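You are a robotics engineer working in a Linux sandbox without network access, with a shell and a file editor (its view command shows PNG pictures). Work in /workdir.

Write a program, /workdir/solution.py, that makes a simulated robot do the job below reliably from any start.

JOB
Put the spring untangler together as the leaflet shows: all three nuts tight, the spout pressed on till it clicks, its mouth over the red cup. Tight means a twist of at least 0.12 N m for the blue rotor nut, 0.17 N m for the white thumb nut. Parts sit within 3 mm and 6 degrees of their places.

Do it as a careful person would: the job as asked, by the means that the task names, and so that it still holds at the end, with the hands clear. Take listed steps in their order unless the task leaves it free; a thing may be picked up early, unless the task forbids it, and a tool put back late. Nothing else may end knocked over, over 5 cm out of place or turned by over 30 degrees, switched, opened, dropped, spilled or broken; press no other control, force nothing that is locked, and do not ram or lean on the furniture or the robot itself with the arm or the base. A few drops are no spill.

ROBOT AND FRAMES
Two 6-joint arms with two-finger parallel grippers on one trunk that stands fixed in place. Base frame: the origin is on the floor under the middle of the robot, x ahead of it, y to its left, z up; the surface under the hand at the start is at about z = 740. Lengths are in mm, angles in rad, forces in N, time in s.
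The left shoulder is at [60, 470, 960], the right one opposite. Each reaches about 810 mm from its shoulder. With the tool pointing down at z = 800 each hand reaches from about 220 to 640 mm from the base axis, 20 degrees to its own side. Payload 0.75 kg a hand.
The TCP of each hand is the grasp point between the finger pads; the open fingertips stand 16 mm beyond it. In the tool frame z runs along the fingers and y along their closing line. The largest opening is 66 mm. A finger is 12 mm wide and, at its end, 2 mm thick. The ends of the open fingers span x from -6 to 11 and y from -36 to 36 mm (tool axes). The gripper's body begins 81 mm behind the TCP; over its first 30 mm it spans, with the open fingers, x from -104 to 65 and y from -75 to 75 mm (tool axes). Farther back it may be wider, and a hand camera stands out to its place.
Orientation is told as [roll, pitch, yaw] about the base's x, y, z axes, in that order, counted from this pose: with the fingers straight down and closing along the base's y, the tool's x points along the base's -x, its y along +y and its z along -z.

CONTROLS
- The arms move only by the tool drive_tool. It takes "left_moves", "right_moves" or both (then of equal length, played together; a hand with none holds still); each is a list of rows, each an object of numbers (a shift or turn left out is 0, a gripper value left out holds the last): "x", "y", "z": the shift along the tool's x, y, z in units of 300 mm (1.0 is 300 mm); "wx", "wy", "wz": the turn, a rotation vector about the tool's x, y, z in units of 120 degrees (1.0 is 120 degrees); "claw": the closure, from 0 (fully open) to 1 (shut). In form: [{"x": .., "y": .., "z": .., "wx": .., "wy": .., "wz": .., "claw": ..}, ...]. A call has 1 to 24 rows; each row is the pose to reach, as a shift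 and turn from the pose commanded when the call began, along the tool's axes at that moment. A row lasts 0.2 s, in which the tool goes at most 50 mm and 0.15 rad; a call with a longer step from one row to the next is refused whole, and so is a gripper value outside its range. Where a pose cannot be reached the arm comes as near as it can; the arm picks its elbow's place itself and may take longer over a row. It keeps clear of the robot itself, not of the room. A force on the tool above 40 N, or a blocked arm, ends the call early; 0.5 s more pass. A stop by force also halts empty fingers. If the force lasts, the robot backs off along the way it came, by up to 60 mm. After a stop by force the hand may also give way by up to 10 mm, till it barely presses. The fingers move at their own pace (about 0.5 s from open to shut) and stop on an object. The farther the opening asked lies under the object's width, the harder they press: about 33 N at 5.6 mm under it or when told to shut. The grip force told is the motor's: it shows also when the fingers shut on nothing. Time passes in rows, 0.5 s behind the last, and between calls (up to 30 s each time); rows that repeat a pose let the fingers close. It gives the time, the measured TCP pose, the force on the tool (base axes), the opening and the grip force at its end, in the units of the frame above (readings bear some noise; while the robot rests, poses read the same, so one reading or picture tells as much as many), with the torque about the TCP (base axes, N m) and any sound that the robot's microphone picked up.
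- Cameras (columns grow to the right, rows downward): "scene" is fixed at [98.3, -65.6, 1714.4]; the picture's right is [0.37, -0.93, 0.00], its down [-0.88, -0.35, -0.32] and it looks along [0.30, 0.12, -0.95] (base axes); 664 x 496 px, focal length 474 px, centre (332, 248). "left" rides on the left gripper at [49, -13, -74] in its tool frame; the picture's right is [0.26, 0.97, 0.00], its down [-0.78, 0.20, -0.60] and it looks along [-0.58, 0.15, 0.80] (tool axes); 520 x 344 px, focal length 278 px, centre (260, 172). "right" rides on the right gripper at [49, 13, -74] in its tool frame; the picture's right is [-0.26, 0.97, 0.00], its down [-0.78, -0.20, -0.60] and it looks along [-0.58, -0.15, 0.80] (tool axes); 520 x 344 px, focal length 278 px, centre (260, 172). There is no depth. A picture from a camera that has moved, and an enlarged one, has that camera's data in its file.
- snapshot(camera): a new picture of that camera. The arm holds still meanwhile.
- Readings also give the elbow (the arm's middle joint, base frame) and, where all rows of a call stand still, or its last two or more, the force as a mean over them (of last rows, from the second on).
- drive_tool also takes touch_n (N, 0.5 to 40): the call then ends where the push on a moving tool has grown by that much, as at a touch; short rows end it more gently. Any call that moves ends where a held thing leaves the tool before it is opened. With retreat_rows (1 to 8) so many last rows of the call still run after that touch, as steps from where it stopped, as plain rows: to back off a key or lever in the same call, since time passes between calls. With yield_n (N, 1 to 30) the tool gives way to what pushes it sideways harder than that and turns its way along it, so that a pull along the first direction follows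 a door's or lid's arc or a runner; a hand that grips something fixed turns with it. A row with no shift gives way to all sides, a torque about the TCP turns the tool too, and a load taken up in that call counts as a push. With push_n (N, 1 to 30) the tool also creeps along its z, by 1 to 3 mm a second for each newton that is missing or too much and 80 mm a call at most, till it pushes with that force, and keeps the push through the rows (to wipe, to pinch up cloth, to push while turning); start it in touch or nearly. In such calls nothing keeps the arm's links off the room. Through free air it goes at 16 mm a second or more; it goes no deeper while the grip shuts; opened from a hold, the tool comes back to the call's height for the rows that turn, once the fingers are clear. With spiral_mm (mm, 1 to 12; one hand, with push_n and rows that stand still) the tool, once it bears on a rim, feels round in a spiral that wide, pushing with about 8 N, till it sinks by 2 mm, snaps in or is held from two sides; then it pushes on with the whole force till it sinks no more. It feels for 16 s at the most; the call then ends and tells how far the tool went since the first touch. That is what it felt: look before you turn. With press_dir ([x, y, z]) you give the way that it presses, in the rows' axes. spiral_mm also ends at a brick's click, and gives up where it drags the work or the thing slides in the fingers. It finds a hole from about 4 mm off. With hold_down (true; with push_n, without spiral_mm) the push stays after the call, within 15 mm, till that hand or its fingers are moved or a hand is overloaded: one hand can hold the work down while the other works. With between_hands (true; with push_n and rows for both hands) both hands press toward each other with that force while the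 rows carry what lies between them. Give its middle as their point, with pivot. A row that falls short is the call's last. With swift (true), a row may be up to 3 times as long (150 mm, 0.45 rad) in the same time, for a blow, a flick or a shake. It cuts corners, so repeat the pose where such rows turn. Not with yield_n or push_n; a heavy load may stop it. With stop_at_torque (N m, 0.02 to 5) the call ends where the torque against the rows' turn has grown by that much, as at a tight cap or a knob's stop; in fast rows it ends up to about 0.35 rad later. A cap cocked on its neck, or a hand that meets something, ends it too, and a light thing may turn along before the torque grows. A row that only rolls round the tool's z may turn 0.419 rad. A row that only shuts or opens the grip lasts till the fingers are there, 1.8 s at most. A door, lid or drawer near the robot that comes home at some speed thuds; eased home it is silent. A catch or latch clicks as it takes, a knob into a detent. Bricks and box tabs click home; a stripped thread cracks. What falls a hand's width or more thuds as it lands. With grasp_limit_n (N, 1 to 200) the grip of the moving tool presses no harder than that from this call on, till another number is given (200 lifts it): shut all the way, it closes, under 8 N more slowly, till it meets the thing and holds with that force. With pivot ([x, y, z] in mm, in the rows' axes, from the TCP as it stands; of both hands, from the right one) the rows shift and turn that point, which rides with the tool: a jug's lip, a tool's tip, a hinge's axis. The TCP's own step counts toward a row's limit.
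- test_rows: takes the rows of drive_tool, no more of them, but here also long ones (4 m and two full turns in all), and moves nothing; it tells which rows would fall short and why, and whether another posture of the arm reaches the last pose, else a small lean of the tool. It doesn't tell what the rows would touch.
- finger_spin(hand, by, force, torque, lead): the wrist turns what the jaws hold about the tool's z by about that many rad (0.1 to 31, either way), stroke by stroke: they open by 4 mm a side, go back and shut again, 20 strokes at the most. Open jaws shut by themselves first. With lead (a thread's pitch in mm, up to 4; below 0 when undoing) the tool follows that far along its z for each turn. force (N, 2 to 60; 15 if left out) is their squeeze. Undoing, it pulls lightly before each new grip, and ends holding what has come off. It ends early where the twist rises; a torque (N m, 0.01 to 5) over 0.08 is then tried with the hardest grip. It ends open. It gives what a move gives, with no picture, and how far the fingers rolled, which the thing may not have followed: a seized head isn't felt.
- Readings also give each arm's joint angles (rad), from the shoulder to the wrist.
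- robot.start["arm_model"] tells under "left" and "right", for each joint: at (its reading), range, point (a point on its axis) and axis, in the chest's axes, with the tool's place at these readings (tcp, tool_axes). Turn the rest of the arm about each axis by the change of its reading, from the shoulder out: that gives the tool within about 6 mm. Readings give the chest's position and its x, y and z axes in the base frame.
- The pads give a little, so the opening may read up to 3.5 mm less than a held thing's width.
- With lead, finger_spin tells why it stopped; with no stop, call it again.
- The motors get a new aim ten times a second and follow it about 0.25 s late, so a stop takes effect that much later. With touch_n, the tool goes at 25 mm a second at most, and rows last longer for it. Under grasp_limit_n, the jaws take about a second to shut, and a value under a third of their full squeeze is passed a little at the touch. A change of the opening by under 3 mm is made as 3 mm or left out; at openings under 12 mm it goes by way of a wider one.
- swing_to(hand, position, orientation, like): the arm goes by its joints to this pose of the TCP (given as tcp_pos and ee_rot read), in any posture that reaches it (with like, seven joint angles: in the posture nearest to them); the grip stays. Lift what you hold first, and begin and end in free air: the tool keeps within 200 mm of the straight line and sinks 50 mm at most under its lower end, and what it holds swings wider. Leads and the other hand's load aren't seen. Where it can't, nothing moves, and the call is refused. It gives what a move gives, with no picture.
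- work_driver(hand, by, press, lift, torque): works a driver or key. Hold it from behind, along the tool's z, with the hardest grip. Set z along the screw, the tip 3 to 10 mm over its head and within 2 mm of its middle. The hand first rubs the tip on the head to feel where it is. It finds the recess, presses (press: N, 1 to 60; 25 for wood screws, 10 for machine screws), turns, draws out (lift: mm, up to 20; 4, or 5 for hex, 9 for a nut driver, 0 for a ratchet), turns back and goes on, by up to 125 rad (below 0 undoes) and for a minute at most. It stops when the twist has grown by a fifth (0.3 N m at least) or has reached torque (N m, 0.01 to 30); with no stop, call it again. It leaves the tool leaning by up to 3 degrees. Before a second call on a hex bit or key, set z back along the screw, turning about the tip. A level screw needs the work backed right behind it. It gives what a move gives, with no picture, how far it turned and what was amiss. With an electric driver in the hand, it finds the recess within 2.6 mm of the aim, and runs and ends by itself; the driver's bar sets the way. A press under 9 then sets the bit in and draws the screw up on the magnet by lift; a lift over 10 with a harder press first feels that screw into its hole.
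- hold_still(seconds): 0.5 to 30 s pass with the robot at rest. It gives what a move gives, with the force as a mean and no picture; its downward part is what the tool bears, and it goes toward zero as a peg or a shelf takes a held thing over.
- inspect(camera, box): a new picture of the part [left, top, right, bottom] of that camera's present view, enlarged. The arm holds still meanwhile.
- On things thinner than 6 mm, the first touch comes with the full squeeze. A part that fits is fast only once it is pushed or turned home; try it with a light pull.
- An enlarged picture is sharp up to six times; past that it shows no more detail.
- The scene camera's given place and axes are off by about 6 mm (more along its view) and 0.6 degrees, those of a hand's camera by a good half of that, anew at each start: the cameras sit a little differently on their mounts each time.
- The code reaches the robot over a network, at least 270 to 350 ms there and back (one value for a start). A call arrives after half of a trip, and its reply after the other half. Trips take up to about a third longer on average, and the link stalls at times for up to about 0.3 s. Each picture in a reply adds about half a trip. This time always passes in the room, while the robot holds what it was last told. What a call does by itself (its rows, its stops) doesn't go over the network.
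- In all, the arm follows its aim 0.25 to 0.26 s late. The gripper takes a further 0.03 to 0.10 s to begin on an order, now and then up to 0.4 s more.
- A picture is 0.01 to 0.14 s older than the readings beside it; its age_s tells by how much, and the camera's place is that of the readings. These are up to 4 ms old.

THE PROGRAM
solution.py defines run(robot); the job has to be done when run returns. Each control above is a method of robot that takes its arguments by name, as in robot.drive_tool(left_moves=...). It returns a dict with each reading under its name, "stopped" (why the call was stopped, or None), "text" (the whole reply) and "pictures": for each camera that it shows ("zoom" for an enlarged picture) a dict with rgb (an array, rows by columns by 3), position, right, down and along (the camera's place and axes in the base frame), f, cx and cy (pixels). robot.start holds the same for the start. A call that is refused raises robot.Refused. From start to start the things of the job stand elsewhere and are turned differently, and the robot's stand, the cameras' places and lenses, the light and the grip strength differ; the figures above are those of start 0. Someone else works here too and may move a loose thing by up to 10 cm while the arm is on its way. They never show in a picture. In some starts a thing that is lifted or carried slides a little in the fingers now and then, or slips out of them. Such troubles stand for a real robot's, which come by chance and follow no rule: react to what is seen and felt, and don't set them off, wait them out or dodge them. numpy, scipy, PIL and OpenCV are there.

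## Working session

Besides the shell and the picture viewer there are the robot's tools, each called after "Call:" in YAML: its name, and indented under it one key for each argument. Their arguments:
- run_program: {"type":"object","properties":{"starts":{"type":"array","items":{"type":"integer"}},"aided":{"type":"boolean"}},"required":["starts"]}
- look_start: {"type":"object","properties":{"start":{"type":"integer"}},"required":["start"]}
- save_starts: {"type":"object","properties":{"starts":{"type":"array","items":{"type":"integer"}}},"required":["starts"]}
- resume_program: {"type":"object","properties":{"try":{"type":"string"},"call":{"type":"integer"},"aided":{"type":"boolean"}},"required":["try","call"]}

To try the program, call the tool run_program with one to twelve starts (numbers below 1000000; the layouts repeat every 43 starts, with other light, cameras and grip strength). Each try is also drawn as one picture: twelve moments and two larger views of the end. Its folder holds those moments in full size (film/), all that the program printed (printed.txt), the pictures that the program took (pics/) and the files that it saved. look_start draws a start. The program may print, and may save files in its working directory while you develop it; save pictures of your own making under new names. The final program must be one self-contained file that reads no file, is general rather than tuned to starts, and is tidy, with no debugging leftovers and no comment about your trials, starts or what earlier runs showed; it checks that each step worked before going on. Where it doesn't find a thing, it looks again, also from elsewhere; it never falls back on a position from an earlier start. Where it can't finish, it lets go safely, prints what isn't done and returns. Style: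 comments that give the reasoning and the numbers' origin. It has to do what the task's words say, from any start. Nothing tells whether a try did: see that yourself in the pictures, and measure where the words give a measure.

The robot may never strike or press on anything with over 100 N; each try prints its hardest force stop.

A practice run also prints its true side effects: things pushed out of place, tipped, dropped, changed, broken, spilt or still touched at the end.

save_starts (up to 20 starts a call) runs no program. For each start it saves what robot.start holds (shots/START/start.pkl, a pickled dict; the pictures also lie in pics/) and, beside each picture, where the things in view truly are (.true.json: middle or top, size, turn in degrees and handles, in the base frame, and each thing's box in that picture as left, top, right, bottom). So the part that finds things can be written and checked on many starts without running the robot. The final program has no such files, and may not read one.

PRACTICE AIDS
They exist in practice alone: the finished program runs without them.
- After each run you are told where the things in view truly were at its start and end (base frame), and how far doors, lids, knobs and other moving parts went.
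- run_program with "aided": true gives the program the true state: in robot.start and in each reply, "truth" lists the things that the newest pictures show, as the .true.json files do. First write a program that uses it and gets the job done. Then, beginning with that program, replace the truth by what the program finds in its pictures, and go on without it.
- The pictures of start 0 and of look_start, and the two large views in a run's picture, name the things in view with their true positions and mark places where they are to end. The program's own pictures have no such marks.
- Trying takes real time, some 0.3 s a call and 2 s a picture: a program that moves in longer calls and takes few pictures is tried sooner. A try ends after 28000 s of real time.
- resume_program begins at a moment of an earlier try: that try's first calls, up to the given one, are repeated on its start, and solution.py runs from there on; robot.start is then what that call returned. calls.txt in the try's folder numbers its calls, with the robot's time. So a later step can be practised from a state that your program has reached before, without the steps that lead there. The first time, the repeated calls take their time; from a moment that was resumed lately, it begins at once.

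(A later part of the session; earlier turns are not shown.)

```bash
cd /workdir && cat src/10_geom.py src/20_shapes.py
```

```text
"""Puts the spring untangler together with two soft, inexact arms.

Order, from the leaflet: base, rotor, blue nut, drum, lid, two white nuts, cup, spout, funnel.

The arms' readings are off by degrees and their joints stick, so every part has a measured edge
model that is fitted to the pictures: on the table to grasp it, in the fingers to know how it is
held, and on the base to know where the hand truly is. Lengths are in mm, angles in rad, and a
pose is a 4 x 4 matrix.
"""
from copy import copy
from functools import lru_cache
from itertools import combinations, product

import cv2
import numpy as np
from scipy import ndimage
from scipy.optimize import least_squares
from scipy.spatial import ConvexHull, cKDTree
from scipy.spatial.transform import Rotation

PI, DEG = np.pi, np.pi / 180
UP = np.array([0.0, 0.0, 1.0])
TABLE = 740.0
HANDS = ("left", "right")


class Trouble(Exception):
    """A step can't be carried out as things stand."""


# --------------------------------------------------------------------------------------- poses

def turn(vector):
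    return Rotation.from_rotvec(vector).as_matrix()


def turn_of(R):
    return Rotation.from_matrix(R[:3, :3]).as_rotvec()


def rx(a):
    c, s = np.cos(a), np.sin(a)
    return np.array([[1, 0, 0], [0, c, -s], [0, s, c]])


def ry(a):
    c, s = np.cos(a), np.sin(a)
    return np.array([[c, 0, s], [0, 1, 0], [-s, 0, c]])


def rz(a):
    c, s = np.cos(a), np.sin(a)
    return np.array([[c, -s, 0], [s, c, 0], [0, 0, 1]])


def pose(p=(0, 0, 0), R=None):
    T = np.eye(4)
    T[:3, 3] = p
    if R is not None:
        T[:3, :3] = R
    return T


def inv(T):
    return pose(-T[:3, :3].T @ T[:3, 3], T[:3, :3].T)


def apply(T, points):
    return np.asarray(points, float) @ T[:3, :3].T + T[:3, 3]


def nudge(x):
    """The pose of a six-vector: shift, then rotation vector."""
    return pose(x[:3], turn(x[3:]))


def gap(A, B):
    """The six-vector that leads from A to B, in A's axes."""
    D = inv(A) @ B
    return np.r_[D[:3, 3], turn_of(D)]


def adjoint(T):
    """Takes a six-vector in T's own axes to the axes that T is given in."""
    R, A = T[:3, :3], np.zeros((6, 6))
    A[:3, :3] = A[3:, 3:] = R
    A[:3, 3:] = np.cross(T[:3, 3], R.T).T
    return A


def spread(shift, degrees):
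    """Covariance of a six-vector from its standard deviations."""
    return np.diag(np.r_[np.ones(3) * shift, np.ones(3) * degrees * DEG] ** 2)


def flat(x, y, yaw=0.0, z=TABLE):
    return pose((x, y, z), rz(yaw))


def yaw_of(T):
    return np.arctan2(T[1, 0], T[0, 0])


def tilt_of(T):
    return np.arccos(np.clip(T[2, 2], -1, 1))


def wrap(a):
    return (a + PI) % (2 * PI) - PI


def norm(v):
    return float(np.linalg.norm(v))


def unit(v):
    return np.asarray(v, float) / norm(v)


def blend(A, B, t):
    x = gap(A, B)
    return A @ nudge(t * x)


# ---------------------------------------------------------------------------------- kinematics

# Link lengths and the upper arm's crank, from the joint points of robot.start["arm_model"].
UPPER_ARM, FOREARM, HAND, CRANK = 305.9, 300.0, 200.0, 0.1974
SHOULDER = {"left": np.array([60.0, 470.0, 960.0]), "right": np.array([60.0, -470.0, 960.0])}
MIRROR = {"left": -1, "right": 1}
JOINT_LOW = np.array([-3.05, -1.81, 0.22, -3.05, -1.83, -3.05])
JOINT_HIGH = np.array([3.05, 1.22, 3.10, 3.05, 2.19, 3.05])
DOWN = np.diag([-1.0, 1.0, -1.0])


def forward(hand, q):
    s = MIRROR[hand]
    waist = rz(s * q[0])
    fore = waist @ ry(q[1] + q[2])
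    R = fore @ rz(s * q[3]) @ ry(q[4]) @ rz(s * q[5])
    upper = waist @ ry(q[1] + CRANK)
    return pose(SHOULDER[hand] + UPPER_ARM * upper[:, 2] + FOREARM * fore[:, 2] + HAND * R[:, 2], R)


def backward(hand, T, like=None):
    """Joint angles with the elbow up, nearest to `like`; None where the arm is too short."""
    s = MIRROR[hand]
    w = T[:3, 3] - HAND * T[:3, 2] - SHOULDER[hand]
    d = norm(w)
    if not 100 < d < UPPER_ARM + FOREARM - 0.01:
        return None
    heading = np.arctan2(w[1], w[0])
    inner = np.arccos((UPPER_ARM ** 2 + d * d - FOREARM ** 2) / (2 * UPPER_ARM * d))
    q1 = np.arctan2(np.hypot(w[0], w[1]), w[2]) - inner - CRANK
    q2 = np.arccos((d * d - UPPER_ARM ** 2 - FOREARM ** 2) / (2 * UPPER_ARM * FOREARM)) + CRANK
    M = (rz(heading) @ ry(q1 + q2)).T @ T[:3, :3]
    q3, q4 = np.arctan2(M[1, 2], M[0, 2]), np.arccos(np.clip(M[2, 2], -1, 1))
    q5 = np.arctan2(M[2, 1], -M[2, 0])
    if abs(wrap(s * q3 - (0 if like is None else like[3]))) > PI / 2:
        q3, q4, q5 = wrap(q3 + PI), -q4, wrap(q5 + PI)
    q = np.array([s * heading, q1, q2, s * q3, q4, s * q5])
    if like is not None:
        q[5] = like[5] + wrap(q[5] - like[5])
    return q


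def jacobian(hand, q):
    """Shift of the TCP and turn of the tool, in base axes, for each joint."""
    s = MIRROR[hand]
    T, waist = forward(hand, q), rz(s * q[0])
    fore = waist @ ry(q[1] + q[2])
    elbow = SHOULDER[hand] + UPPER_ARM * (waist @ ry(q[1] + CRANK))[:, 2]
    wrist = T[:3, 3] - HAND * T[:3, 2]
    axes = np.array([s * UP, waist[:, 1], waist[:, 1], s * fore[:, 2],
                     (fore @ rz(s * q[3]))[:, 1], s * T[:3, 2]])
    points = np.array([SHOULDER[hand], SHOULDER[hand], elbow, wrist, wrist, wrist])
    return np.vstack([np.cross(axes, T[:3, 3] - points).T, axes.T])


def camera_mount(hand):
    """The hand camera's nominal pose in the tool frame, as the task gives it."""
    s = MIRROR[hand]
    axes = np.array([[-0.2567 * s, 0.9665, 0], [-0.7752, -0.2060 * s, -0.5972],
                     [-0.5772, -0.1532 * s, 0.8021]])
    return pose((48.9, 12.6 * s, -74.1), Rotation.from_matrix(axes.T).as_matrix())


# -------------------------------------------------------------------------------------- shapes

class Shape:
    """A rigid thing: the edges that a picture shows of it, coloured spots, and its solid."""

    def __init__(self):
        self.points, self.tangents = np.zeros((0, 3)), np.zeros((0, 3))
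        self.spots, self.spot_normals, self.colours = np.zeros((0, 3)), np.zeros((0, 3)), []
        self.limbs, self.pipes = [], []               # outlines that depend on the viewpoint
        self.cones, self.blocks, self.balls = [], [], []
        self.underside = None                         # a Shape of edges that show from below only

    def edge(self, points, tangents):
        self.points = np.vstack([self.points, points])
        self.tangents = np.vstack([self.tangents, tangents])

    def circle(self, x, y, z, r, first=0.0, last=2 * PI, step=2.0):
        n = max(int(r * (last - first) / step), int(2.5 * (last - first)))
        a = first + (np.arange(n) + 0.5) / n * (last - first)
        self.edge(np.c_[x + r * np.cos(a), y + r * np.sin(a), z + 0 * a],
                  np.c_[-np.sin(a), np.cos(a), 0 * a])

    def line(self, a, b, step=2.5):
        a, b = np.array(a, float), np.array(b, float)
        n = max(2, int(norm(b - a) / step))
        t = (np.arange(n)[:, None] + 1) / (n + 1)
        self.edge(a + t * (b - a), np.tile(unit(b - a), (n, 1)))

    def cone(self, x, y, z0, z1, r0, r1=None, outline=True, solid=True):
        cone = (x, y, z0, z1, r0, r0 if r1 is None else r1)
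        if outline:
            self.limbs.append(cone)
        if solid:
            self.cones.append(cone)

    def hull(self, corners):
        hull = ConvexHull(corners)
        planes = np.unique(hull.equations.round(5), axis=0)
        self.blocks.append((planes[:, :3], -planes[:, 3], hull.points[hull.simplices]))

    def block(self, low, high):
        self.hull(list(product(*zip(low, high))))

    def paint(self, colour, spots, normals=UP):
        spots = np.array(spots, float)
        self.spots = np.vstack([self.spots, spots])
        self.spot_normals = np.vstack([self.spot_normals, np.broadcast_to(normals, spots.shape)])
        self.colours += [colour] * len(spots)

    def paint_ring(self, colour, x, y, z, r, n, facing=(0, 1)):
        """Spots on a circle; `facing` is their normal's outward and upward part."""
        a = (np.arange(n) + 0.5) * 2 * PI / n
        out = np.c_[np.cos(a), np.sin(a), 0 * a]
        self.paint(colour, [x, y, z] + r * out, facing[0] * out + facing[1] * UP)

    def bottom(self, colour, *radii):
        """A flat underside with circles of these radii on it."""
        self.underside = Shape()
        for r in radii:
            self.underside.circle(0, 0, 0, r, step=min(0.2 * r, 2))
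        self.paint_ring(colour, 0, 0, 0, 0.8 * max(radii), 10, (0, -1))

    def edges(self, eye):
        """Edge points and their tangents as seen from `eye`, hidden ones included."""
        shapes = [self, self.underside] if self.underside and eye[2] < 0 else [self]
        P, T = [s.points for s in shapes], [s.tangents for s in shapes]
        for x, y, z0, z1, r0, r1 in self.limbs:
            e = eye - [x, y, z0]
            cosine = (r0 + (r1 - r0) / (z1 - z0) * e[2]) / max(np.hypot(e[0], e[1]), 1e-6)
            if abs(cosine) > 0.95:
                continue
            n = max(2, int(np.hypot(z1 - z0, r1 - r0) / 2.5))
            t = (np.arange(n)[:, None] + 1) / (n + 1)
            for side in (1, -1):
                a = np.arctan2(e[1], e[0]) + side * np.arccos(cosine)
                out = np.array([np.cos(a), np.sin(a), 0])
                low, high = [x, y, z0] + r0 * out, [x, y, z1] + r1 * out
                P.append(low + t * (high - low))
                T.append(np.tile(unit(high - low), (n, 1)))
        for middle, along, r in self.pipes:
            v = eye - middle
            v -= along * (v * along).sum(1, keepdims=True)
            d = np.maximum(np.linalg.norm(v, axis=1, keepdims=True), r)
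            for side in (1, -1):
                P.append(middle + r / d * (r / d * v
                                           + side * np.sqrt(1 - (r / d) ** 2) * np.cross(along, v)))
                T.append(along)
        return np.vstack(P), np.vstack(T)

    def hides(self, P, eye, grow=-0.3):
        """Which of the points the solid, grown by `grow`, covers as seen from `eye`."""
        D = eye - P
        hidden = np.zeros(len(P), bool)
        for normals, limits, _ in self.blocks:
            room, rate = limits + grow - P @ normals.T, D @ normals.T
            t = room / np.where(abs(rate) < 1e-9, 1e-9, rate)
            hidden |= (np.where(rate <= -1e-9, t, 0).max(1).clip(0)
                       < np.where(rate > -1e-9, t, 1).min(1).clip(None, 1))
        for centre, r in self.balls:
            t = (((centre - P) * D).sum(1) / (D * D).sum(1)).clip(0, 1)
            hidden |= np.linalg.norm(centre - P - t[:, None] * D, axis=1) < r + grow
        rise = np.where(abs(D[:, 2]) < 1e-9, 1e-9, D[:, 2])
        for x, y, z0, z1, r0, r1 in self.cones:
            a, b = (z0 - grow - P[:, 2]) / rise, (z1 + grow - P[:, 2]) / rise
            low, high = np.minimum(a, b).clip(0), np.maximum(a, b).clip(None, 1)
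            slope = (r1 - r0) / (z1 - z0)
            r, dr, off = r0 + grow + slope * (P[:, 2] - z0), slope * rise, P[:, :2] - [x, y]
            A = (D[:, :2] ** 2).sum(1) - dr * dr
            B, C = (off * D[:, :2]).sum(1) - r * dr, (off * off).sum(1) - r * r
            nearest = np.clip(-B / np.maximum(A, 1e-9), low, np.maximum(low, high))
            hidden |= (low < high) & (np.min([A * t * t + 2 * B * t + C
                                              for t in (low, nearest, high)], axis=0) < 0)
        return hidden

    def skin(self, step=3.0):
        """Points all over the solid's surface, for keeping clear of it."""
        out = []
        for x, y, z0, z1, r0, r1 in self.cones or self.limbs:
            rings = [(z0 + t * (z1 - z0), r0 + t * (r1 - r0))
                     for t in np.linspace(0, 1, int((z1 - z0) / step) + 2)]
            if self.cones:
                rings += [(z1, r) for r in np.arange(0, r1, step)]
            for z, r in rings:
                a = np.linspace(0, 2 * PI, int(2 * PI * r / step) + 4)
                out.append(np.c_[x + r * np.cos(a), y + r * np.sin(a), z + 0 * a])
        for a, b, c in (triangle for *_, triangles in self.blocks for triangle in triangles):
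            for t in np.linspace(0, 1, int(max(norm(b - a), norm(c - a)) / step) + 2):
                out.append(np.linspace(a + t * (b - a), a + t * (c - a),
                                       int(t * norm(c - b) / step) + 2))
        ways = np.array([unit(v) for v in np.mgrid[-1:2, -1:2, -1:2].reshape(3, -1).T if v.any()])
        out = np.vstack(out + [centre + r * ways for centre, r in self.balls])
        return out[np.unique((out / (0.7 * step)).round(), axis=0, return_index=True)[1]]


# All sizes below were measured by fitting these same edges to close-ups from many sides. A part's
# origin is the middle of its underside, and z points up as it sits in the finished untangler.
RING_TOP, DISC_TOP, COLLAR_TOP, SHAFT_TIP, ROD_TIP = 72.0, 76.2, 80.2, 109.6, 166.0
ROD_Y, DISH_X, DISH_FLOOR, DISH_TOP = 52.0, 92.0, 72.0, 78.0
ROTOR_HEIGHT, DRUM_HEIGHT, LID_THICK = 16.0, 70.0, 8.0
LID_TOP = RING_TOP + DRUM_HEIGHT + LID_THICK
SOCKET_X, SOCKET_TOP, SPIGOT_X, SPIGOT_TOP = -18.0, 22.0, 24.0, 20.0
SPOUT_RISE, SPOUT_SPAN, SPOUT_COLLAR, FUNNEL_SUNK = 33.0, 67.0, 15.7, 17.0
PLATE = np.array([(-58, -62), (126, -62), (126, 62), (-58, 62)], float)


def base_shape():
    """Origin on the table under the shaft; x points to the cup's dish."""
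    s = Shape()
    for a, b in zip(PLATE, np.roll(PLATE, 1, 0)):
        s.line((*a, 10), (*b, 10), step=4)
    s.block((-58, -62, 0), (126, 62, 10))
    s.paint("grey", [(x, y, 10) for x in range(-48, 120, 24) for y in (-52, -26, 26, 52)])
    s.cone(0, 0, 10, 66, 41.9)                                                     # motor
    s.circle(0, 0, 11, 41.8, step=4)
    s.paint_ring("blue", 0, 0, 22, 41.7, 16, (1, 0))
    s.cone(0, 0, 66, RING_TOP, 47, outline=False)
    s.circle(0, 0, 66, 47, step=4)
    s.circle(0, 0, RING_TOP, 47, step=3)
    s.cone(0, 0, 70, DISC_TOP, 36, outline=False)
    s.circle(0, 0, DISC_TOP, 36, step=3)
    s.paint_ring("grey", 0, 0, DISC_TOP, 26, 12)
    s.block((-10, -61, 65), (10, 61, 71.4))                                        # the rods' ears
    for side in (1, -1):
        corners = [(x, side * y, 71.4) for x, y in ((-10, 47), (-10, 61), (10, 61), (10, 47))]
        for a, b in zip(corners, corners[1:]):
            s.line(a, b)
        s.cone(0, side * ROD_Y, RING_TOP, ROD_TIP - 1, 2.8)
        s.circle(0, side * ROD_Y, ROD_TIP, 2)
    s.cone(0, 0, 75, COLLAR_TOP, 7, outline=False)                                 # shaft
    s.circle(0, 0, COLLAR_TOP, 7)
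    s.cone(0, 0, COLLAR_TOP, 95.4, 3.9)
    s.cone(0, 0, 95.4, SHAFT_TIP - 1, 2.8)
    s.circle(0, 0, SHAFT_TIP, 2)
    s.cone(DISH_X, 0, 10, 66, 11.9)                                                # dish
    s.cone(DISH_X, 0, 66, DISH_TOP, 28.5)
    s.circle(DISH_X, 0, 66, 28.5, step=3)
    s.circle(DISH_X, 0, DISH_TOP + 0.4, 28.5, step=3)
    s.circle(DISH_X, 0, DISH_TOP - 0.4, 24.7, step=3)
    s.paint_ring("grey", DISH_X, 0, DISH_TOP, 14, 6)
    return s


def rotor_shape():
    s = Shape()
    s.cone(0, 0, 0, 4, 29, outline=False)
    s.circle(0, 0, 4, 29)
    s.cone(0, 0, 4, ROTOR_HEIGHT, 9)
    s.circle(0, 0, ROTOR_HEIGHT, 9, step=1)
    s.circle(0, 0, ROTOR_HEIGHT, 4.15, step=1)
    s.block((-28, -1.5, 0), (28, 1.5, 14))
    s.block((-1.5, -28, 0), (1.5, 28, 14))
    for k in range(4):
        for side in (1.5, -1.5):
            s.line(rz(k * PI / 2) @ (10, side, 14), rz(k * PI / 2) @ (28, side, 14))
    s.paint_ring("orange", 0, 0, 4, 24, 16)
    s.paint_ring("orange", 0, 0, ROTOR_HEIGHT, 6.5, 6)
    s.bottom("orange", 29, 4.15)
    return s


def nut_shape(colour, r, height, boss):
    s = Shape()
    s.cone(0, 0, 0, 5.6, boss, outline=False)
    s.cone(0, 0, 5.6, height, r)
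    s.circle(0, 0, height, r, step=1)
    s.circle(0, 0, 5.6, r)
    s.circle(0, 0, height, 3.05, step=0.6)
    s.paint_ring(colour, 0, 0, height, r - 2.5, 12)
    s.paint_ring(colour, 0, 0, height, 5.5, 6)
    s.paint_ring(colour, 0, 0, 10, r, 10, (1, 0))
    s.paint("dark", [(0, 0, height), (0, 0, 0)], [UP, -UP])
    s.bottom(colour, boss, 3.05)
    return s


def drum_shape():
    s = Shape()
    s.cone(0, 0, 0, DRUM_HEIGHT, 40, solid=False)              # one sees through it
    for z, r in product((0, DRUM_HEIGHT), (37, 40)):
        s.circle(0, 0, z, r, step=2.5)
    for z in (15, 35, 55):
        s.paint_ring("glass", 0, 0, z, 40, 14, (1, 0))
    return s


def lid_shape():
    """The spigot for the spout lies toward +x, the funnel's socket toward -x."""
    s, big, small = Shape(), 43.0, 9.1
    a = np.arcsin((big - small) / ROD_Y)
    for half in (0, PI):
        s.circle(0, 0, LID_THICK, big, half - a, half + a)
        s.circle(0, ROD_Y * np.cos(half), LID_THICK, small, half + a, half + PI - a)
        s.circle(0, ROD_Y * np.cos(half), LID_THICK, 3.85, step=0.8)
        for side in (1, -1):
            s.line(rz(half) @ (side * big * np.cos(a), big * np.sin(a), LID_THICK),
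                   rz(half) @ (side * small * np.cos(a), ROD_Y + small * np.sin(a), LID_THICK))
    s.underside = Shape()
    s.underside.edge(s.points * (1, 1, 0), s.tangents)
    s.underside.circle(SOCKET_X, 0, 0, 9.35)
    s.underside.circle(SPIGOT_X, 0, 0, 4.75, step=1)
    for t in np.linspace(-1, 1, 17):
        s.cone(0, t * ROD_Y, 0, LID_THICK, big - (big - small) * abs(t), outline=False)
    s.cone(SOCKET_X, 0, LID_THICK, SOCKET_TOP, 12.4, outline=False)
    s.circle(SOCKET_X, 0, SOCKET_TOP, 12.4)
    s.circle(SOCKET_X, 0, SOCKET_TOP, 9.35)
    s.cone(SPIGOT_X, 0, LID_THICK, SPIGOT_TOP - 1, 7.9)
    s.circle(SPIGOT_X, 0, SPIGOT_TOP, 7.0, step=1)
    s.circle(SPIGOT_X, 0, SPIGOT_TOP, 4.75, step=1)
    s.paint("dark", [(x * k, y, LID_THICK) for k in (1, -1) for x, y in
                     ((3, 0), (36, 12), (36, -12), (24, 28), (24, -28), (8, 24), (8, -24),
                      (10, 44), (10, -44))])
    s.paint_ring("grey", SPIGOT_X, 0, SPIGOT_TOP, 6.2, 6)
    s.paint_ring("dark", 0, 0, 0, 34, 10, (0, -1))
    return s


def cup_shape():
    s = Shape()
    s.cone(0, 0, 0, 48, 24)
    s.circle(0, 0, 48, 24, step=1.5)
    s.circle(0, 0, 48, 21.8, step=1.5)
    s.circle(0, 0, 0, 24)
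    s.paint_ring("red", 0, 0, 48, 19, 12)
    for z in (8, 36):
        s.paint_ring("red", 0, 0, z, 24, 12, (1, 0))
    s.paint_ring("red", 0, 0, 0, 16, 10, (0, -1))
    return s


def funnel_shape():
    s = Shape()
    s.cone(0, 0, 0, 13, 8)
    s.cone(0, 0, 13, 42, 9, 28)
    s.cone(0, 0, 42, 52, 28)
    s.circle(0, 0, 52, 28, step=1.5)
    s.circle(0, 0, 52, 25.8, step=1.5)
    s.circle(0, 0, 42, 28)
    s.paint_ring("yellow", 0, 0, 52, 23, 14)
    s.paint_ring("yellow", 0, 0, 52, 12, 6)
    for z, r in ((6, 8), (20, 13.6), (34, 22.8), (46, 28)):
        s.paint_ring("yellow", 0, 0, z, r, 10, (1, -0.6 * (13 < z < 42)))
    s.bottom("yellow", 7.7, 5.5)
    return s


def spout_shape():
    """Origin in the mouth of the collar that goes on the lid; x points to the outlet."""
    s, r, inner, outer, mouth = Shape(), 7.9, 10.0, 16.0, -8.0
    path = [((0, 0, z), UP) for z in np.linspace(SPOUT_COLLAR + 1.5, SPOUT_RISE - inner, 3)]
    path += [((inner * (1 - np.cos(a)), 0, SPOUT_RISE - inner * (1 - np.sin(a))),
              (np.sin(a), 0, np.cos(a))) for a in np.linspace(0, PI / 2, 9)[1:-1]]
    path += [((x, 0, SPOUT_RISE), (1, 0, 0)) for x in np.linspace(inner, SPOUT_SPAN - outer, 18)]
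    path += [((SPOUT_SPAN - outer * (1 - np.sin(a)), 0, SPOUT_RISE - outer * (1 - np.cos(a))),
              (np.cos(a), 0, -np.sin(a))) for a in np.linspace(0, PI / 2, 11)[1:-1]]
    middle, along = (np.array(v, float) for v in zip(*path))
    s.pipes.append((middle, along, r))
    s.balls += [(centre, r - 0.2) for centre in middle]
    s.cone(0, 0, 0, SPOUT_COLLAR, 11)
    s.cone(SPOUT_SPAN, 0, mouth, SPOUT_RISE - outer, r)
    s.circle(0, 0, 0, 11, step=1.5)
    s.circle(0, 0, SPOUT_COLLAR, 11, step=1.5)
    s.circle(SPOUT_SPAN, 0, mouth, r, step=1.5)
    inside = [*middle[::2], *[(SPOUT_SPAN, 0, z) for z in (-3, 2, 7, 12)],
              *[(x, 0, z) for x in (-6, 0, 6) for z in (4, 11)]]
    s.paint("white", inside, (0, 0, 0))                       # no normal: seen from any side
    return s


def board_shape():
    """The wooden peg board: no part of the job, but parts may lie on or against it."""
    s, corners = Shape(), np.array([(-49, -62), (49, -62), (49, 62), (-49, 62)])
    for a, b in zip(corners, np.roll(corners, 1, 0)):
        s.line((*a, 12), (*b, 12))
    s.block((-49, -62, 0), (49, 62, 12))
    for x, y, low, top, r in ((-10.8, 28.3, 12, 26, 4.7), (-31, -40, 12, 25.6, 11),
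                              (-31, -40, 25.6, 38, 6.5), (36.2, -41.4, 12, 20.5, 10.3)):
        s.cone(x, y, low, top, r, outline=False)
        s.circle(x, y, top, r, step=2.5)
    s.paint("wood", [(x, y, 12) for x in range(-40, 41, 20) for y in range(-52, 53, 26)])
    return s


SHAPES = {"base": base_shape(), "board": board_shape(), "rotor": rotor_shape(),
          "drum": drum_shape(), "lid": lid_shape(), "cup": cup_shape(), "funnel": funnel_shape(),
          "spout": spout_shape(), "blue nut": nut_shape("blue", 11.5, 14, 7.2),
          "white nut": nut_shape("white", 12.1, 15, 7.6)}


@lru_cache(maxsize=None)
def skin(name):
    if name == "drum":                                # its edge model has no solid
        return np.vstack([SHAPES[name].skin(2.5) * (k, k, 1) for k in (1, 37 / 40)])
    return SHAPES[name].skin(2.5)


def size_of(name):
    return np.ptp(skin(name), axis=0).max() / 2


def colour_of(name):
    colours = SHAPES[name].colours
    return max(colours, key=colours.count)


def middle_of(name, T):
    points = skin(name)
    return apply(T, (points.min(0) + points.max(0)) / 2)


FINGER_TIP, PAD_X, WIDEST = 16.0, 3.4, 66.0


@lru_cache(maxsize=None)
def fingers_shape(opening):
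    """Both fingers in the tool frame: wedges whose middle lies PAD_X off the wrist's axis."""
    s = Shape()
    for side in (1, -1):
        def corner(back, across, outer):
            half, y = ((5.0 + 0.21 * back, min(1.8 + 0.43 * back, 26)) if outer
                       else (4.6 + 0.35 * back, 0.095 * back))
            return PAD_X + across * min(half, 28), side * (opening / 2 + y), FINGER_TIP - back
        s.hull([corner(*c) for c in product((0, 56, 67, 92), (1, -1), (0, 1))])
        s.line(corner(0.1, 1, 0), corner(0.4, -1, 0), step=1.5)
        s.line(corner(1, 1, 1), corner(33, 1, 1), step=1.5)
        s.line(corner(1, -1, 0), corner(30, -1, 0), step=1.5)
    return s


def hand_shape():
    """The gripper behind the fingers: rail, camera, the block opposite it, and the wrist."""
    s = Shape()
    s.block((-25, -76, -112), (28, 76, -76))
    s.block((25, -28, -105), (66, 28, -67))
    s.block((-114, -28, -150), (-25, 28, -100))
    s.block((-40, -42, -240), (40, 42, -112))
    return s
```

```bash
cd /workdir && cat src/25_parts.py src/30_vision.py
```

```text
# ------------------------------------------------------------------------------ parts and holds

class Hold:
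    """A way to grip a part: the tool's pose in the part's frame, and the width between the pads."""

    def __init__(self, contact, closing, approach, width, beyond=6.0, pad=PAD_X, fits=True, cost=0.0):
        R = np.array([np.cross(closing, approach), closing, approach]).T
        self.G = pose(contact - R @ (pad, 0, FINGER_TIP - beyond), R)
        self.contact, self.width, self.beyond, self.cost = contact, width, beyond, cost
        self.fits = fits                              # whether the part can be assembled so
        self.opening, self.margin = min(width + 13, WIDEST), 2.5      # margin: to its neighbours

    def slid(self, G):
        """This hold as it has really turned out."""
        hold = copy(self)
        hold.G = G
        return hold

    def snug(self):
        """This hold for a tight spot: the fingers open less and don't go as deep."""
        hold = self.slid(self.G @ pose((0, 0, 2.5 - self.beyond)))
        hold.opening, hold.margin = self.width + 6.5, 1.4
        return hold


def fan(contact, closing, approach, width, leans, both=False, **details):
    """Holds that lean about the closing line, so that the pads stay flat on the part."""
    closings = [np.array(closing, float)] + both * [-np.array(closing, float)]
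    return [Hold(np.array(contact, float), c, turn(np.multiply(closing, lean * DEG)) @ approach,
                 width, **details) for c in closings for lean in leans]


def make_holds():
    x, y, down = np.eye(3)[0], np.eye(3)[1], -UP
    upright = (0, 15, -15, 30, -30, 42, -42, 52, -52)
    fallen = (70, -70, 90, -90, 110, -110, 135, -135, 160, -160, 180)
    holds = {
        "rotor": (fan((20, 0, 11.5), y, down, 3, upright[:3], beyond=5)
                  + fan((21, 0, 11.5), y, down, 3, upright[:7], True, beyond=2.5, fits=False, cost=1)),
        "drum": fan((0, 38.5, 62), y, down, 3, upright, True, beyond=7),
        "lid": [h for a in np.arange(12) * PI / 6
                for h in fan((SOCKET_X, 0, 17), rz(a) @ y, down, 24.8, upright[:7], beyond=5.5)],
        "spout": fan((3, 0, 25.5), y, down, 15.8, (0, 12, -12), True),
        "base": []}
    for a in np.arange(24) * PI / 12:                 # round things, which let the base swivel
        holds["base"] += fan((DISH_X, 0, 72), rz(a) @ y, down, 57, upright)
        holds["base"] += fan((0, 0, 90), rz(a) @ y, down, 7.8, upright, cost=2)
    for side in (1, -1):
        for along in (30, 38, 46):
            holds["spout"] += fan((along, 0, SPOUT_RISE), UP, side * y, 15.8, upright, True,
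                                  beyond=4.5, fits=False)
        for leg, width in (((SPOUT_SPAN, 0, 3), 15.8), ((0, 0, 8), 22)):
            holds["spout"] += fan(leg, x, side * y, width, upright, True, beyond=4.5, fits=False,
                                  cost=2)
    for name, height, width in (("cup", 36, 48), ("funnel", 47, 56)):
        holds[name] = fan((0, 0, height), y, down, width, upright)
        holds[name] += fan((0, 0, height), y, down, width, fallen, fits=False)
    for name, width in (("blue nut", 23), ("white nut", 24.4)):
        # To be spun, a nut has to sit on the wrist's axis.
        holds[name] = fan((0, 0, 10), y, down, width, (0,), pad=0)
        holds[name] += fan((0, 0, 10), y, down, width, upright[1:] + fallen, fits=False)
    return holds


HOLDS = make_holds()
ROUND = [pose(R=rz(a)) for a in np.arange(24) * PI / 12]
# Turns about its own axis that leave a part looking the same.
SAME = {"rotor": ROUND[::6], **dict.fromkeys(("lid", "spout", "base", "board"), ROUND[:1])}


class Part:
    """`place` is its pose on the base, `entry` how far above that it meets what it goes on."""

    def __init__(self, name, place=(0, 0, 0), entry=0.0):
        self.name, self.shape = name, SHAPES[name]
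        self.place, self.entry = pose(place), entry
        self.hover = 45.0 if name == "drum" else entry + 16           # the drum, over the rotor
        self.T, self.fitted = None, False             # T: where it lies; None while not known
        self.hold = self.came_from = None             # how and where it was last picked up
        self.astray = False                           # whether it may have landed on the untangler
        self.height, self.tight = 0.0, False          # of a nut on its thread
        self.same = SAME.get(name, ROUND)
        self.turns = ROUND if name == "rotor" else self.same          # that it may be fitted with


def make_parts():
    """In the leaflet's order."""
    hub, lid = COLLAR_TOP + ROTOR_HEIGHT, RING_TOP + DRUM_HEIGHT
    return [Part("rotor", (0, 0, COLLAR_TOP), SHAFT_TIP - COLLAR_TOP),
            Part("blue nut", (0, 0, hub), SHAFT_TIP - hub),
            Part("drum", (0, 0, RING_TOP), DISC_TOP - RING_TOP),
            Part("lid", (0, 0, lid), ROD_TIP - lid),
            Part("white nut", (0, ROD_Y, LID_TOP), ROD_TIP - LID_TOP),
            Part("white nut", (0, -ROD_Y, LID_TOP), ROD_TIP - LID_TOP),
            Part("cup", (DISH_X, 0, DISH_FLOOR), DISH_TOP - DISH_FLOOR),
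            Part("spout", (SPIGOT_X, 0, LID_TOP), SPIGOT_TOP - LID_THICK),
            Part("funnel", (SOCKET_X, 0, lid + SOCKET_TOP - FUNNEL_SUNK), FUNNEL_SUNK)]


# Thin plastic is held gently, in N.
GRIP_LIMIT = {"cup": 12, "funnel": 12}


def laid(name, R):
    """The pose in which a thing in this attitude touches the table, centred on the origin."""
    points = skin(name) @ R[:3, :3].T
    low, high = points.min(0), points.max(0)
    return pose(-np.r_[(low + high)[:2] / 2, low[2]], R[:3, :3])


def make_rests():
    """The attitudes in which each thing can lie on the table, the usual one first."""
    side, over = ry(PI / 2), rx(PI)
    # On its side the funnel rests on its band and the tip of its stem, the spout on its collar.
    rests = {"blue nut": [side, over], "white nut": [side, over], "cup": [side, over],
             "rotor": [over], "lid": [over], "drum": [side], "base": [], "board": [],
             "funnel": [ry(np.arctan2(42, 20)), over]}
    rests = {name: [np.eye(3)] + more for name, more in rests.items()}
    rests["spout"] = [ry(2.5 * DEG) @ rx(side * 90 * DEG) for side in (1, -1)]
    return {name: [laid(name, R) for R in rests[name]] for name in rests}


RESTS = make_rests()


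def levelled(name, T):
    """T set exactly to a resting attitude, if it is within 4 degrees of one."""
    middle = skin(name).mean(0)
    for rest in RESTS[name] if name != "spout" else []:
        up = T[:3, :3] @ rest[2, :3]
        if name not in SAME:                          # a round thing rests at any turn
            up = T[:3, :3] @ np.r_[unit(T[2, :2] + 1e-9) * norm(rest[2, :2]), rest[2, 2]]
        if up[2] > np.cos(4 * DEG):
            R = turn(np.cross(up, UP)) @ T[:3, :3]
            return pose(apply(T, middle) - R @ middle, R)
    return T


def spinless(part, cov):
    """Takes the freedom to turn about its own axis from a round thing: no picture shows it."""
    if part.name in SAME:
        return cov
    keep = np.diag([1, 1, 1, 1, 1, 0.0])
    return keep @ cov @ keep + spread(0.01, 0.01)


def perched(name, T):
    """Whether a thing is up on the untangler rather than down on the table."""
    return apply(T, skin(name))[:, 2].min() > TABLE + 40


def resting(part, T, shift, height=0.8, tilt=0.5):
    """Uncertainty of a thing that lies about and may be `shift` mm off."""
    if part.name == "spout":                          # it lies at any angle, propped on other things
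        height, tilt = max(height, 0.5 + 0.5 * shift), max(tilt, 1 + shift)
    elif perched(part.name, T):
        height, tilt = max(height, 1 + shift), max(tilt, 2 + 2 * shift)
    return spinless(part, seen_from(pose(middle_of(part.name, T)), T, (shift, shift, height),
                                    (tilt, tilt, 1.5 * shift)))


def convincing(name, found):
    """The drum has hardly a colour of its own, and glare can hide the lid's."""
    paint = found.paint > 0.45 or name == "lid" and found.edges > 0.7
    if name == "drum":                                # on its side, any straight edge would fit it
        paint = found.paint > 0.1 or found.T[2, 2] > 0.9
    return (found.count >= (300 if name == "base" else 20) and found.edges > 0.45
            and found.all_round > 0.12 and paint)


# -------------------------------------------------------------------------------------- vision

# Colours are told in log(R/G), log(B/G) and log brightness. The table's green, the commonest colour
# of any view, gives each camera's cast: neutral grey lies this far from it.
GREY_FROM_GREEN = np.array([0.24, 0.17, 0.0])
# Hue (degrees), its half width and the least strength of each paint in that plane.
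PAINTS = {"orange": (-52, 16, 0.62), "red": (-8, 18, 0.5), "yellow": (-83, 12, 0.85),
          "blue": (139, 28, 0.35), "green": (-143, 20, 0.17), "wood": (-55, 18, 0.3)}
WAYS = 8                                              # edge directions that are told apart


def ramp(v, low, high):
    return np.clip((v - low) / (high - low), 0, 1)


def log_colour(rgb):
    v = np.log(cv2.GaussianBlur(rgb.astype(np.float32), (0, 0), 0.9) + 6)
    return np.dstack([v[..., 0] - v[..., 1], v[..., 2] - v[..., 1], v.mean(2)])


def green_in(rgb):
    """The table's log colour in a wide view, whatever the camera's cast: the colour that is common
    there while the grey that goes with it, of leaflets and robot, is common too."""
    v, step = log_colour(rgb).reshape(-1, 3), 0.02
    counts = np.histogram2d(*v[v[:, 2] > 3.5, :2].T, 100, [(-1, 1)] * 2)[0]
    counts = ndimage.gaussian_filter(counts, 1.5)
    both = counts * ndimage.shift(counts, -GREY_FROM_GREEN[:2] / step, order=1)
    hue = (np.array(np.unravel_index(both.argmax(), both.shape)) + 0.5) * step - 1
    return np.r_[hue, 4.5]


def table_colour(rgb, usual):
    """The table's log colour in this picture and the share of the picture that it fills."""
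    v = log_colour(rgb)
    green = (v[..., :2] < usual[:2] + 0.11).all(-1) & (v[..., 2] > 3.5)
    return (np.median(v[green], axis=0), green.mean()) if green.any() else (usual, 0.0)


class Picture:
    def __init__(self, data, green, camera=None):
        self.rgb, self.f, self.green, self.camera = data["rgb"], float(data["f"]), green, camera
        self.q = self.opening = None                  # of the arm that carries the camera
        self.centre = np.array([data["cx"], data["cy"]]) - 0.5
        self.size = np.array(self.rgb.shape[1::-1])
        axes = np.array([data["right"], data["down"], data["along"]]).T
        self.told = pose(data["position"], Rotation.from_matrix(axes).as_matrix())
        self.pose = self.told                         # replaced by the calibrated pose
        self.blinds = []                              # (shape, pose in the camera's frame)
        self.cache = {}
        self.grain = float(np.median(np.linalg.norm(self.soft[2:] - self.soft[:-2], axis=2))) / 2

    @property
    def soft(self):
        """The picture smoothed; the square root evens out the grain between light and dark."""
        if "soft" not in self.cache:
            self.cache["soft"] = np.sqrt(cv2.GaussianBlur(self.rgb.astype(np.float32), (0, 0), 0.9) + 4)
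        return self.cache["soft"]

    def pixels(self, in_camera):
        return self.centre + self.f * in_camera[..., :2] / np.maximum(in_camera[..., 2:], 1.0)

    def project(self, points):
        return self.pixels(apply(inv(self.pose), points))

    def inside(self, uv, margin=3):
        return ((uv >= margin) & (uv <= self.size - 1 - margin)).all(-1)

    def colour(self, name):
        """How well each pixel matches a colour, 0 to 1."""
        if "hue" not in self.cache:
            v = log_colour(self.rgb) - (self.green + GREY_FROM_GREEN).astype(np.float32)
            self.cache["hue"] = (np.arctan2(v[..., 1], v[..., 0]) / DEG,
                                 np.hypot(v[..., 0], v[..., 1]), v[..., 2])
        if name not in self.cache:
            hue, strength, light = self.cache["hue"]

            def near(middle, width):
                return ramp(abs((hue - middle + 180) % 360 - 180), 1.4 * width, 0.8 * width)
            if name in PAINTS:
                middle, width, least = PAINTS[name]
                match = near(middle, width) * ramp(strength, 0.6 * least, 1.1 * least)
            elif name == "glass":                     # the drum turns the green behind it bluish
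                match = near(172, 22) * ramp(strength, 0.07, 0.13) * ramp(strength, 0.45, 0.3)
            else:
                low, high = {"grey": (-0.5, -0.2), "white": (-0.1, 0.3), "dark": (-0.1, -0.4)}[name]
                match = ramp(strength, 0.2, 0.11) * ramp(light, low, high)
            self.cache[name] = match.astype(np.float32)
        return self.cache[name]

    def evidence(self, blur, colours):
        """Maps of edge strength for each direction, then of the colours, at half size."""
        if "ways" not in self.cache:
            gx, gy = (cv2.Sobel(self.soft, -1, *d, ksize=5) / 128 for d in ((1, 0), (0, 1)))
            xx, xy, yy = ((a * b).sum(2) for a, b in ((gx, gx), (gx, gy), (gy, gy)))
            xx, xy, yy = (cv2.GaussianBlur(m, (0, 0), 1.0) for m in (xx, xy, yy))
            scale = xx + yy + (0.03 + 1.5 * self.grain) ** 2
            self.cache["ways"] = [
                np.maximum(((xx - yy) * c + 2 * xy * s) / scale, 0) ** 2
                for c, s in np.float32([(np.cos(a), np.sin(a)) for a in np.arange(WAYS) * 2 * PI / WAYS])]
        key = (blur, tuple(colours))
        if key not in self.cache:
            def smooth(m, sigma):
                half = cv2.resize(m.astype(np.float32), None, fx=0.5, fy=0.5,
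                                  interpolation=cv2.INTER_AREA)
                return cv2.GaussianBlur(half, (0, 0), max(sigma / 2, 0.3))
            # Busy backgrounds such as the leaflet have edges everywhere: only the excess counts.
            busy = smooth(np.mean(self.cache["ways"], axis=0), 10)
            maps = [(smooth(m, blur) - busy) * (1 + blur / 4) for m in self.cache["ways"]]
            maps += [smooth(self.colour(name), blur / 2) - 0.3 for name in colours]
            self.cache[key] = np.pad(np.array(maps), ((0, 0), (1, 1), (1, 1)))
        return self.cache[key]

    def look_up(self, maps, layer, uv):
        u = np.clip(uv[..., 0] * 0.5 + 1.25, 0, maps.shape[2] - 1).astype(np.int32)
        v = np.clip(uv[..., 1] * 0.5 + 1.25, 0, maps.shape[1] - 1).astype(np.int32)
        return maps[layer, v, u]

    def crossings(self, uv, normal, reach):
        """Edge strength along each normal, out to `reach` pixels either way."""
        steps = np.arange(-reach - 1, reach + 2)[None, :, None]
        along, total = np.c_[-normal[:, 1], normal[:, 0]], 0
        for side in (-3, -1.5, 0, 1.5, 3):
            at = (uv[:, None] + steps * normal[:, None] + side * along[:, None]).astype(np.float32)
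            total = total + cv2.remap(self.soft, at[..., 0], at[..., 1], cv2.INTER_CUBIC,
                                      borderMode=cv2.BORDER_REPLICATE)
        return np.linalg.norm(total[:, 2:] - total[:, :-2], axis=2) / 10


class Sight:
    """What one picture should show of a body: a list of (shape, pose on the body)."""

    def __init__(self, picture, body, T, others=()):
        self.picture = picture
        self.to_camera = inv(picture.pose) @ T
        eye = inv(self.to_camera)[:3, 3]
        solids = [(s, inv(A), -0.3) for s, A in body]
        solids += [(s, inv(A) @ T, 1.0) for s, A in others]
        solids += [(s, inv(A) @ self.to_camera, 1.5) for s, A in picture.blinds]

        def shown(P, own=True):
            in_camera = apply(self.to_camera, P)
            ok = (in_camera[:, 2] > 15) & picture.inside(picture.pixels(in_camera))
            for shape, A, grow in solids[0 if own else len(body):]:
                ok[ok] = ~shape.hides(apply(A, P[ok]), apply(A, eye), grow)
            return ok
        edges = [(s.edges(apply(inv(A), eye)), A) for s, A in body]
        P = np.vstack([apply(A, p) for (p, _), A in edges])
        tangents = np.vstack([t @ A[:3, :3].T for (_, t), A in edges])
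        ok = shown(P)
        self.points, self.in_camera = P[ok], apply(self.to_camera, P[ok])
        self.uv = picture.pixels(self.in_camera)
        t = picture.pixels(apply(self.to_camera, P[ok] + 0.05 * tangents[ok])) - self.uv
        self.normal = np.c_[t[:, 1], -t[:, 0]] / (np.linalg.norm(t, axis=1, keepdims=True) + 1e-12)
        spots = np.vstack([apply(A, s.spots) for s, A in body])
        facing = np.vstack([s.spot_normals @ A[:3, :3].T for s, A in body])
        any_side = ~facing.any(1)
        ok = np.where(any_side, shown(spots, own=False), shown(spots + 0.5 * facing)
                      & ((facing * (eye - spots)).sum(1) > 0.15 * norm(eye)))
        self.spots = spots[ok]
        self.colours = [c for c, k in zip(sum((s.colours for s, _ in body), []), ok) if k]

    def outward(self):
        """The edges' normals, turned to point away from the middle of what shows."""
        middle = (self.uv.min(0) + self.uv.max(0)) / 2
        return self.normal * np.sign(((self.uv - middle) * self.normal).sum(1, keepdims=True))

    def slopes(self):
        """Pixels that each edge point moves along its normal for a six-vector of the body."""
        c, n = self.in_camera, self.normal
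        g = np.c_[n / c[:, 2:], -(n * c[:, :2]).sum(1) / c[:, 2] ** 2] @ self.to_camera[:3, :3]
        return self.picture.f * np.c_[g, np.cross(self.points, g)]

    def offsets(self, sigma):
        """Distance to the likeliest edge along each normal, and a weight (0 where none shows)."""
        reach = int(2.5 * sigma + 2)
        E = self.picture.crossings(self.uv, self.normal, reach)
        steps, middle = np.arange(1 - reach, reach), E[:, 1:-1]
        floor = 0.015 + 1.2 * self.picture.grain
        peak = (middle >= E[:, :-2]) & (middle > E[:, 2:]) & (middle > floor)
        merit = peak * np.sqrt(np.minimum(middle, 0.5)) * np.exp(-0.5 * (steps / sigma) ** 2)
        i, j = np.arange(len(E)), merit.argmax(1)
        a, b, c = E[i, j], E[i, j + 1], E[i, j + 2]
        found = merit.max(1) > 0
        between = np.where(found, 0.5 * (a - c) / np.minimum(a - 2 * b + c, -1e-9), 0)
        return steps[j] + between, found * ramp(b, 0.5 * floor, 0.15 + 2 * floor)

    def merit(self, R, p, blur):
        """Evidence for the body moved by each of the turns R and shifts p."""
        names = sorted(set(self.colours))
        skip = max(1, len(self.points) // 220)
        n = self.normal[::skip]
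        layer = np.r_[np.round(np.arctan2(n[:, 1], n[:, 0]) / PI * WAYS) % WAYS,
                      [WAYS + names.index(c) for c in self.colours]].astype(int)
        weight = np.r_[np.full(len(n), 1 / max(len(n), 1)),
                       np.full(len(self.spots), 0.6 / max(len(self.spots), 8))]
        P = np.vstack([self.points[::skip], self.spots]).astype(np.float32)
        C = self.to_camera
        moved = P @ (C[:3, :3] @ R).transpose(0, 2, 1).astype(np.float32)
        moved += apply(C, p)[:, None].astype(np.float32)
        maps = self.picture.evidence(blur, names)
        return self.picture.look_up(maps, layer, self.picture.pixels(moved)) @ weight

    def paint_match(self):
        if not len(self.spots):
            return 0.0
        uv = self.picture.pixels(apply(self.to_camera, self.spots)).round().astype(int)
        return float(np.mean([self.picture.colour(c)[v, u] for c, (u, v) in zip(self.colours, uv)]))


class Fit:
    """A fitted pose. `edges` is the share of its edges found, `paint` that of its colours, and
    `all_round` the share of edges found on the side that does worst."""

    def __init__(self, T, information=np.zeros((6, 6)), edges=0.0, paint=0.0, count=0, all_round=0.0):
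        self.T, self.information = T, information
        self.edges, self.paint, self.count, self.all_round = edges, paint, count, all_round
        self.merit = edges + 0.4 * paint


def settle(pictures, body, T, prior, cov, others=(), sigmas=(3, 2, 1.5, 1.2, 1)):
    """Robust least squares on the edges nearest to where the pose T puts them."""
    stiff = np.linalg.inv(cov)
    for sigma in sigmas:
        sights = [s for s in (Sight(p, body, T, others) for p in pictures) if len(s.points)]
        if not sights:
            return Fit(T)
        d, w = (np.concatenate(v) for v in zip(*(s.offsets(sigma) for s in sights)))
        J, x, off = np.vstack([s.slopes() for s in sights]), np.zeros(6), gap(T, prior)
        for _ in range(4):
            # Neighbouring points err together, so each counts as good to about 1.5 px only.
            weight = 0.45 * w / (1 + ((d - J @ x) / (0.6 * sigma)) ** 2)
            information = J.T @ (weight[:, None] * J)
            x = np.linalg.solve(information + stiff, J.T @ (weight * d) + stiff @ off)
        T = T @ nudge(x)
    found = np.exp(-0.5 * ((d - J @ x) / 0.9) ** 2) * np.minimum(2 * w, 1)
    angles = np.arange(WAYS) * 2 * PI / WAYS
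    outward = np.vstack([s.outward() for s in sights])
    ways = (outward @ [np.cos(angles), np.sin(angles)]).clip(0) ** 3
    all_round = ((found @ ways + 1) / (ways.sum(0) + 2)).min()     # a hidden side counts as half
    return Fit(T, information, float(found.mean()), np.mean([s.paint_match() for s in sights]),
               len(d), all_round)


def fit(pictures, body, prior, cov, others=(), rivals=3):
    """The body's pose near `prior`: a population search on blurred evidence, then `settle`."""
    sights = [s for s in (Sight(p, body, prior, others) for p in pictures) if len(s.points) > 8]
    if not sights:
        return Fit(prior)
    root = np.linalg.cholesky(cov)
    moves = np.vstack([s.slopes() for s in sights]) @ root
    # Steps are scaled so that each direction moves the edges by about the present blur.
    power, axes = np.linalg.eigh(moves.T @ moves / len(moves))
    reach = np.sqrt(power.clip(1e-9))
    rng = np.random.default_rng(0)
    z = np.vstack([np.zeros(6), 1.3 * rng.normal(size=(min(int(60 * reach[-1]) + 200, 2500), 6))])
    for blur in [b for b in (12, 6, 3) if b < reach[-1]] + [1.5]:
        for size in (1.0, 0.6, 0.35):
            x = z @ root.T
            merit = sum(s.merit(turn(x[:, 3:]), x[:, :3], blur) for s in sights) / len(sights)
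            z = z[np.argsort(0.003 * (z * z).sum(1) - merit)]
            best = []                                 # unlike leaders, so that rivals stay alive
            for candidate in z[:200]:
                if len(best) < 12 and all(norm((candidate - b) @ axes * reach) > size * blur
                                          for b in best):
                    best.append(candidate)
            best = np.array(best)
            step = np.minimum(size * blur / reach, 0.6) * rng.normal(size=(420, 6))
            parents = (len(best) * rng.random(420) ** 2).astype(int)
            z = np.vstack([best, best[parents] + step @ axes.T])
    starts = [prior @ nudge(root @ b) for b in best[:1]]
    starts += [prior @ nudge(root @ b) for b in best[1:]
               if norm((b - best[0]) @ axes * reach) > 2][:rivals - 1]
    rough = [settle(pictures, body, T, prior, cov, others, (2.5, 1.5)) for T in starts]
    return settle(pictures, body, max(rough, key=lambda f: f.merit).T, prior, cov, others,
                  (1.5, 1.2, 1))


def tempered(name, found, prior, cov, eye):
    """One picture tells distance only by apparent size, and an edge may show 0.3 mm off. So along
    the line of sight the prior gets back some of the say that the fit has taken from it."""
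    ray = apply(inv(found.T), eye) - middle_of(name, np.eye(4))
    noise = spread(0.1, 0.1)
    noise[:3, :3] += np.outer(ray, ray) * (0.6 / np.ptp(skin(name)[:, :2], axis=0).min()) ** 2
    stiff, kept = np.linalg.inv(cov), np.linalg.inv(np.eye(6) + found.information @ noise)
    return found.T @ nudge(np.linalg.solve(kept @ found.information + stiff,
                                           (np.eye(6) - kept) @ stiff @ gap(found.T, prior)))


def scan(picture, name, body, cell, taken=()):
    """(merit, rest, pose) of the likeliest ways in which a thing rests with its middle in this
    cell, and not where the points `taken` stand."""
    middle, radius = cell.mean(0), size_of(name)
    scale, blur = picture.f / norm(middle - picture.pose[:3, 3]), 1.2 + 0.08 * radius
    spots = np.mgrid[cell[0, 0]:cell[-1, 0]:1.4 * blur, cell[0, 1]:cell[-1, 1]:1.4 * blur,
                     middle[2]:middle[2] + 0.5].reshape(3, -1).T
    if len(taken):
        spots = spots[cKDTree(taken[:, :2]).query(spots[:, :2])[0] > 0.4 * radius]
    uv = picture.project(spots + UP * skin(name)[:, 2].mean() * (name != "spout"))
    spots, uv = spots[picture.inside(uv)], uv[picture.inside(uv)].astype(int)
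    if name != "drum":                                # its colour depends on what is behind it
        colour = picture.colour(colour_of(name))
        near, far = (cv2.blur(colour, (int(k * radius * scale) + 1,) * 2)[uv[:, 1], uv[:, 0]]
                     for k in (1.4, 5))
        spots = spots[(near > 0.12) & ((far < 0.55) | (radius > 30))]     # else it is the leaflet
    found = []
    for number, rest in enumerate(RESTS[name] if len(spots) else []):
        still = name not in SAME and abs(rest[2, 2]) > 0.99
        for yaw in np.arange(0, 1 if still else 90 if name == "rotor" else 360, 10) * DEG:
            T = flat(*spots.mean(0)[:2], yaw, middle[2]) @ rest
            sight, shifts = Sight(picture, body, T), (spots - spots.mean(0))
            if len(sight.points) > 8:
                merit = sight.merit(np.eye(3)[None].repeat(len(spots), 0), shifts @ T[:3, :3],
                                    round(blur * scale, 0) + 0.5)
                for _ in range(2):
                    k = merit.argmax()
                    found.append((merit[k], number, pose(shifts[k]) @ T))
                    merit[np.linalg.norm(spots - spots[k], axis=1) < radius] = -np.inf
    return found


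def spill(picture, name, T, beside):
    """The share of a thing's colour just outside its outline: high on a patch that is too big.
    The points `beside` are those of other things, which may have that colour too."""
    def mm_from(mask):
        pixels = cv2.distanceTransform(mask, cv2.DIST_L2, 3).clip(0, 1e4)
        return pixels * norm((T - picture.pose)[:3, 3]) / picture.f
    uv, theirs = (picture.project(P).astype(np.int32) for P in (apply(T, skin(name)), beside))
    outside, free = np.ones((2, *picture.rgb.shape[:2]), np.uint8)
    cv2.fillConvexPoly(outside, cv2.convexHull(uv), 0)
    free[tuple(theirs[picture.inside(theirs)].T[::-1])] = 0
    ring = (abs(mm_from(outside) - 4.5) < 2.5) & (mm_from(free) > 2.5)
    return float(picture.colour(colour_of(name))[ring].mean()) if ring.any() else 0.0


def alone(name):
    return [(SHAPES[name], np.eye(4))]


def seen_from(camera, T, shift, degrees):
    """What a camera's pose error means as an error of the body at T."""
    A = adjoint(inv(T) @ camera)
    return A @ spread(shift, degrees) @ A.T
```

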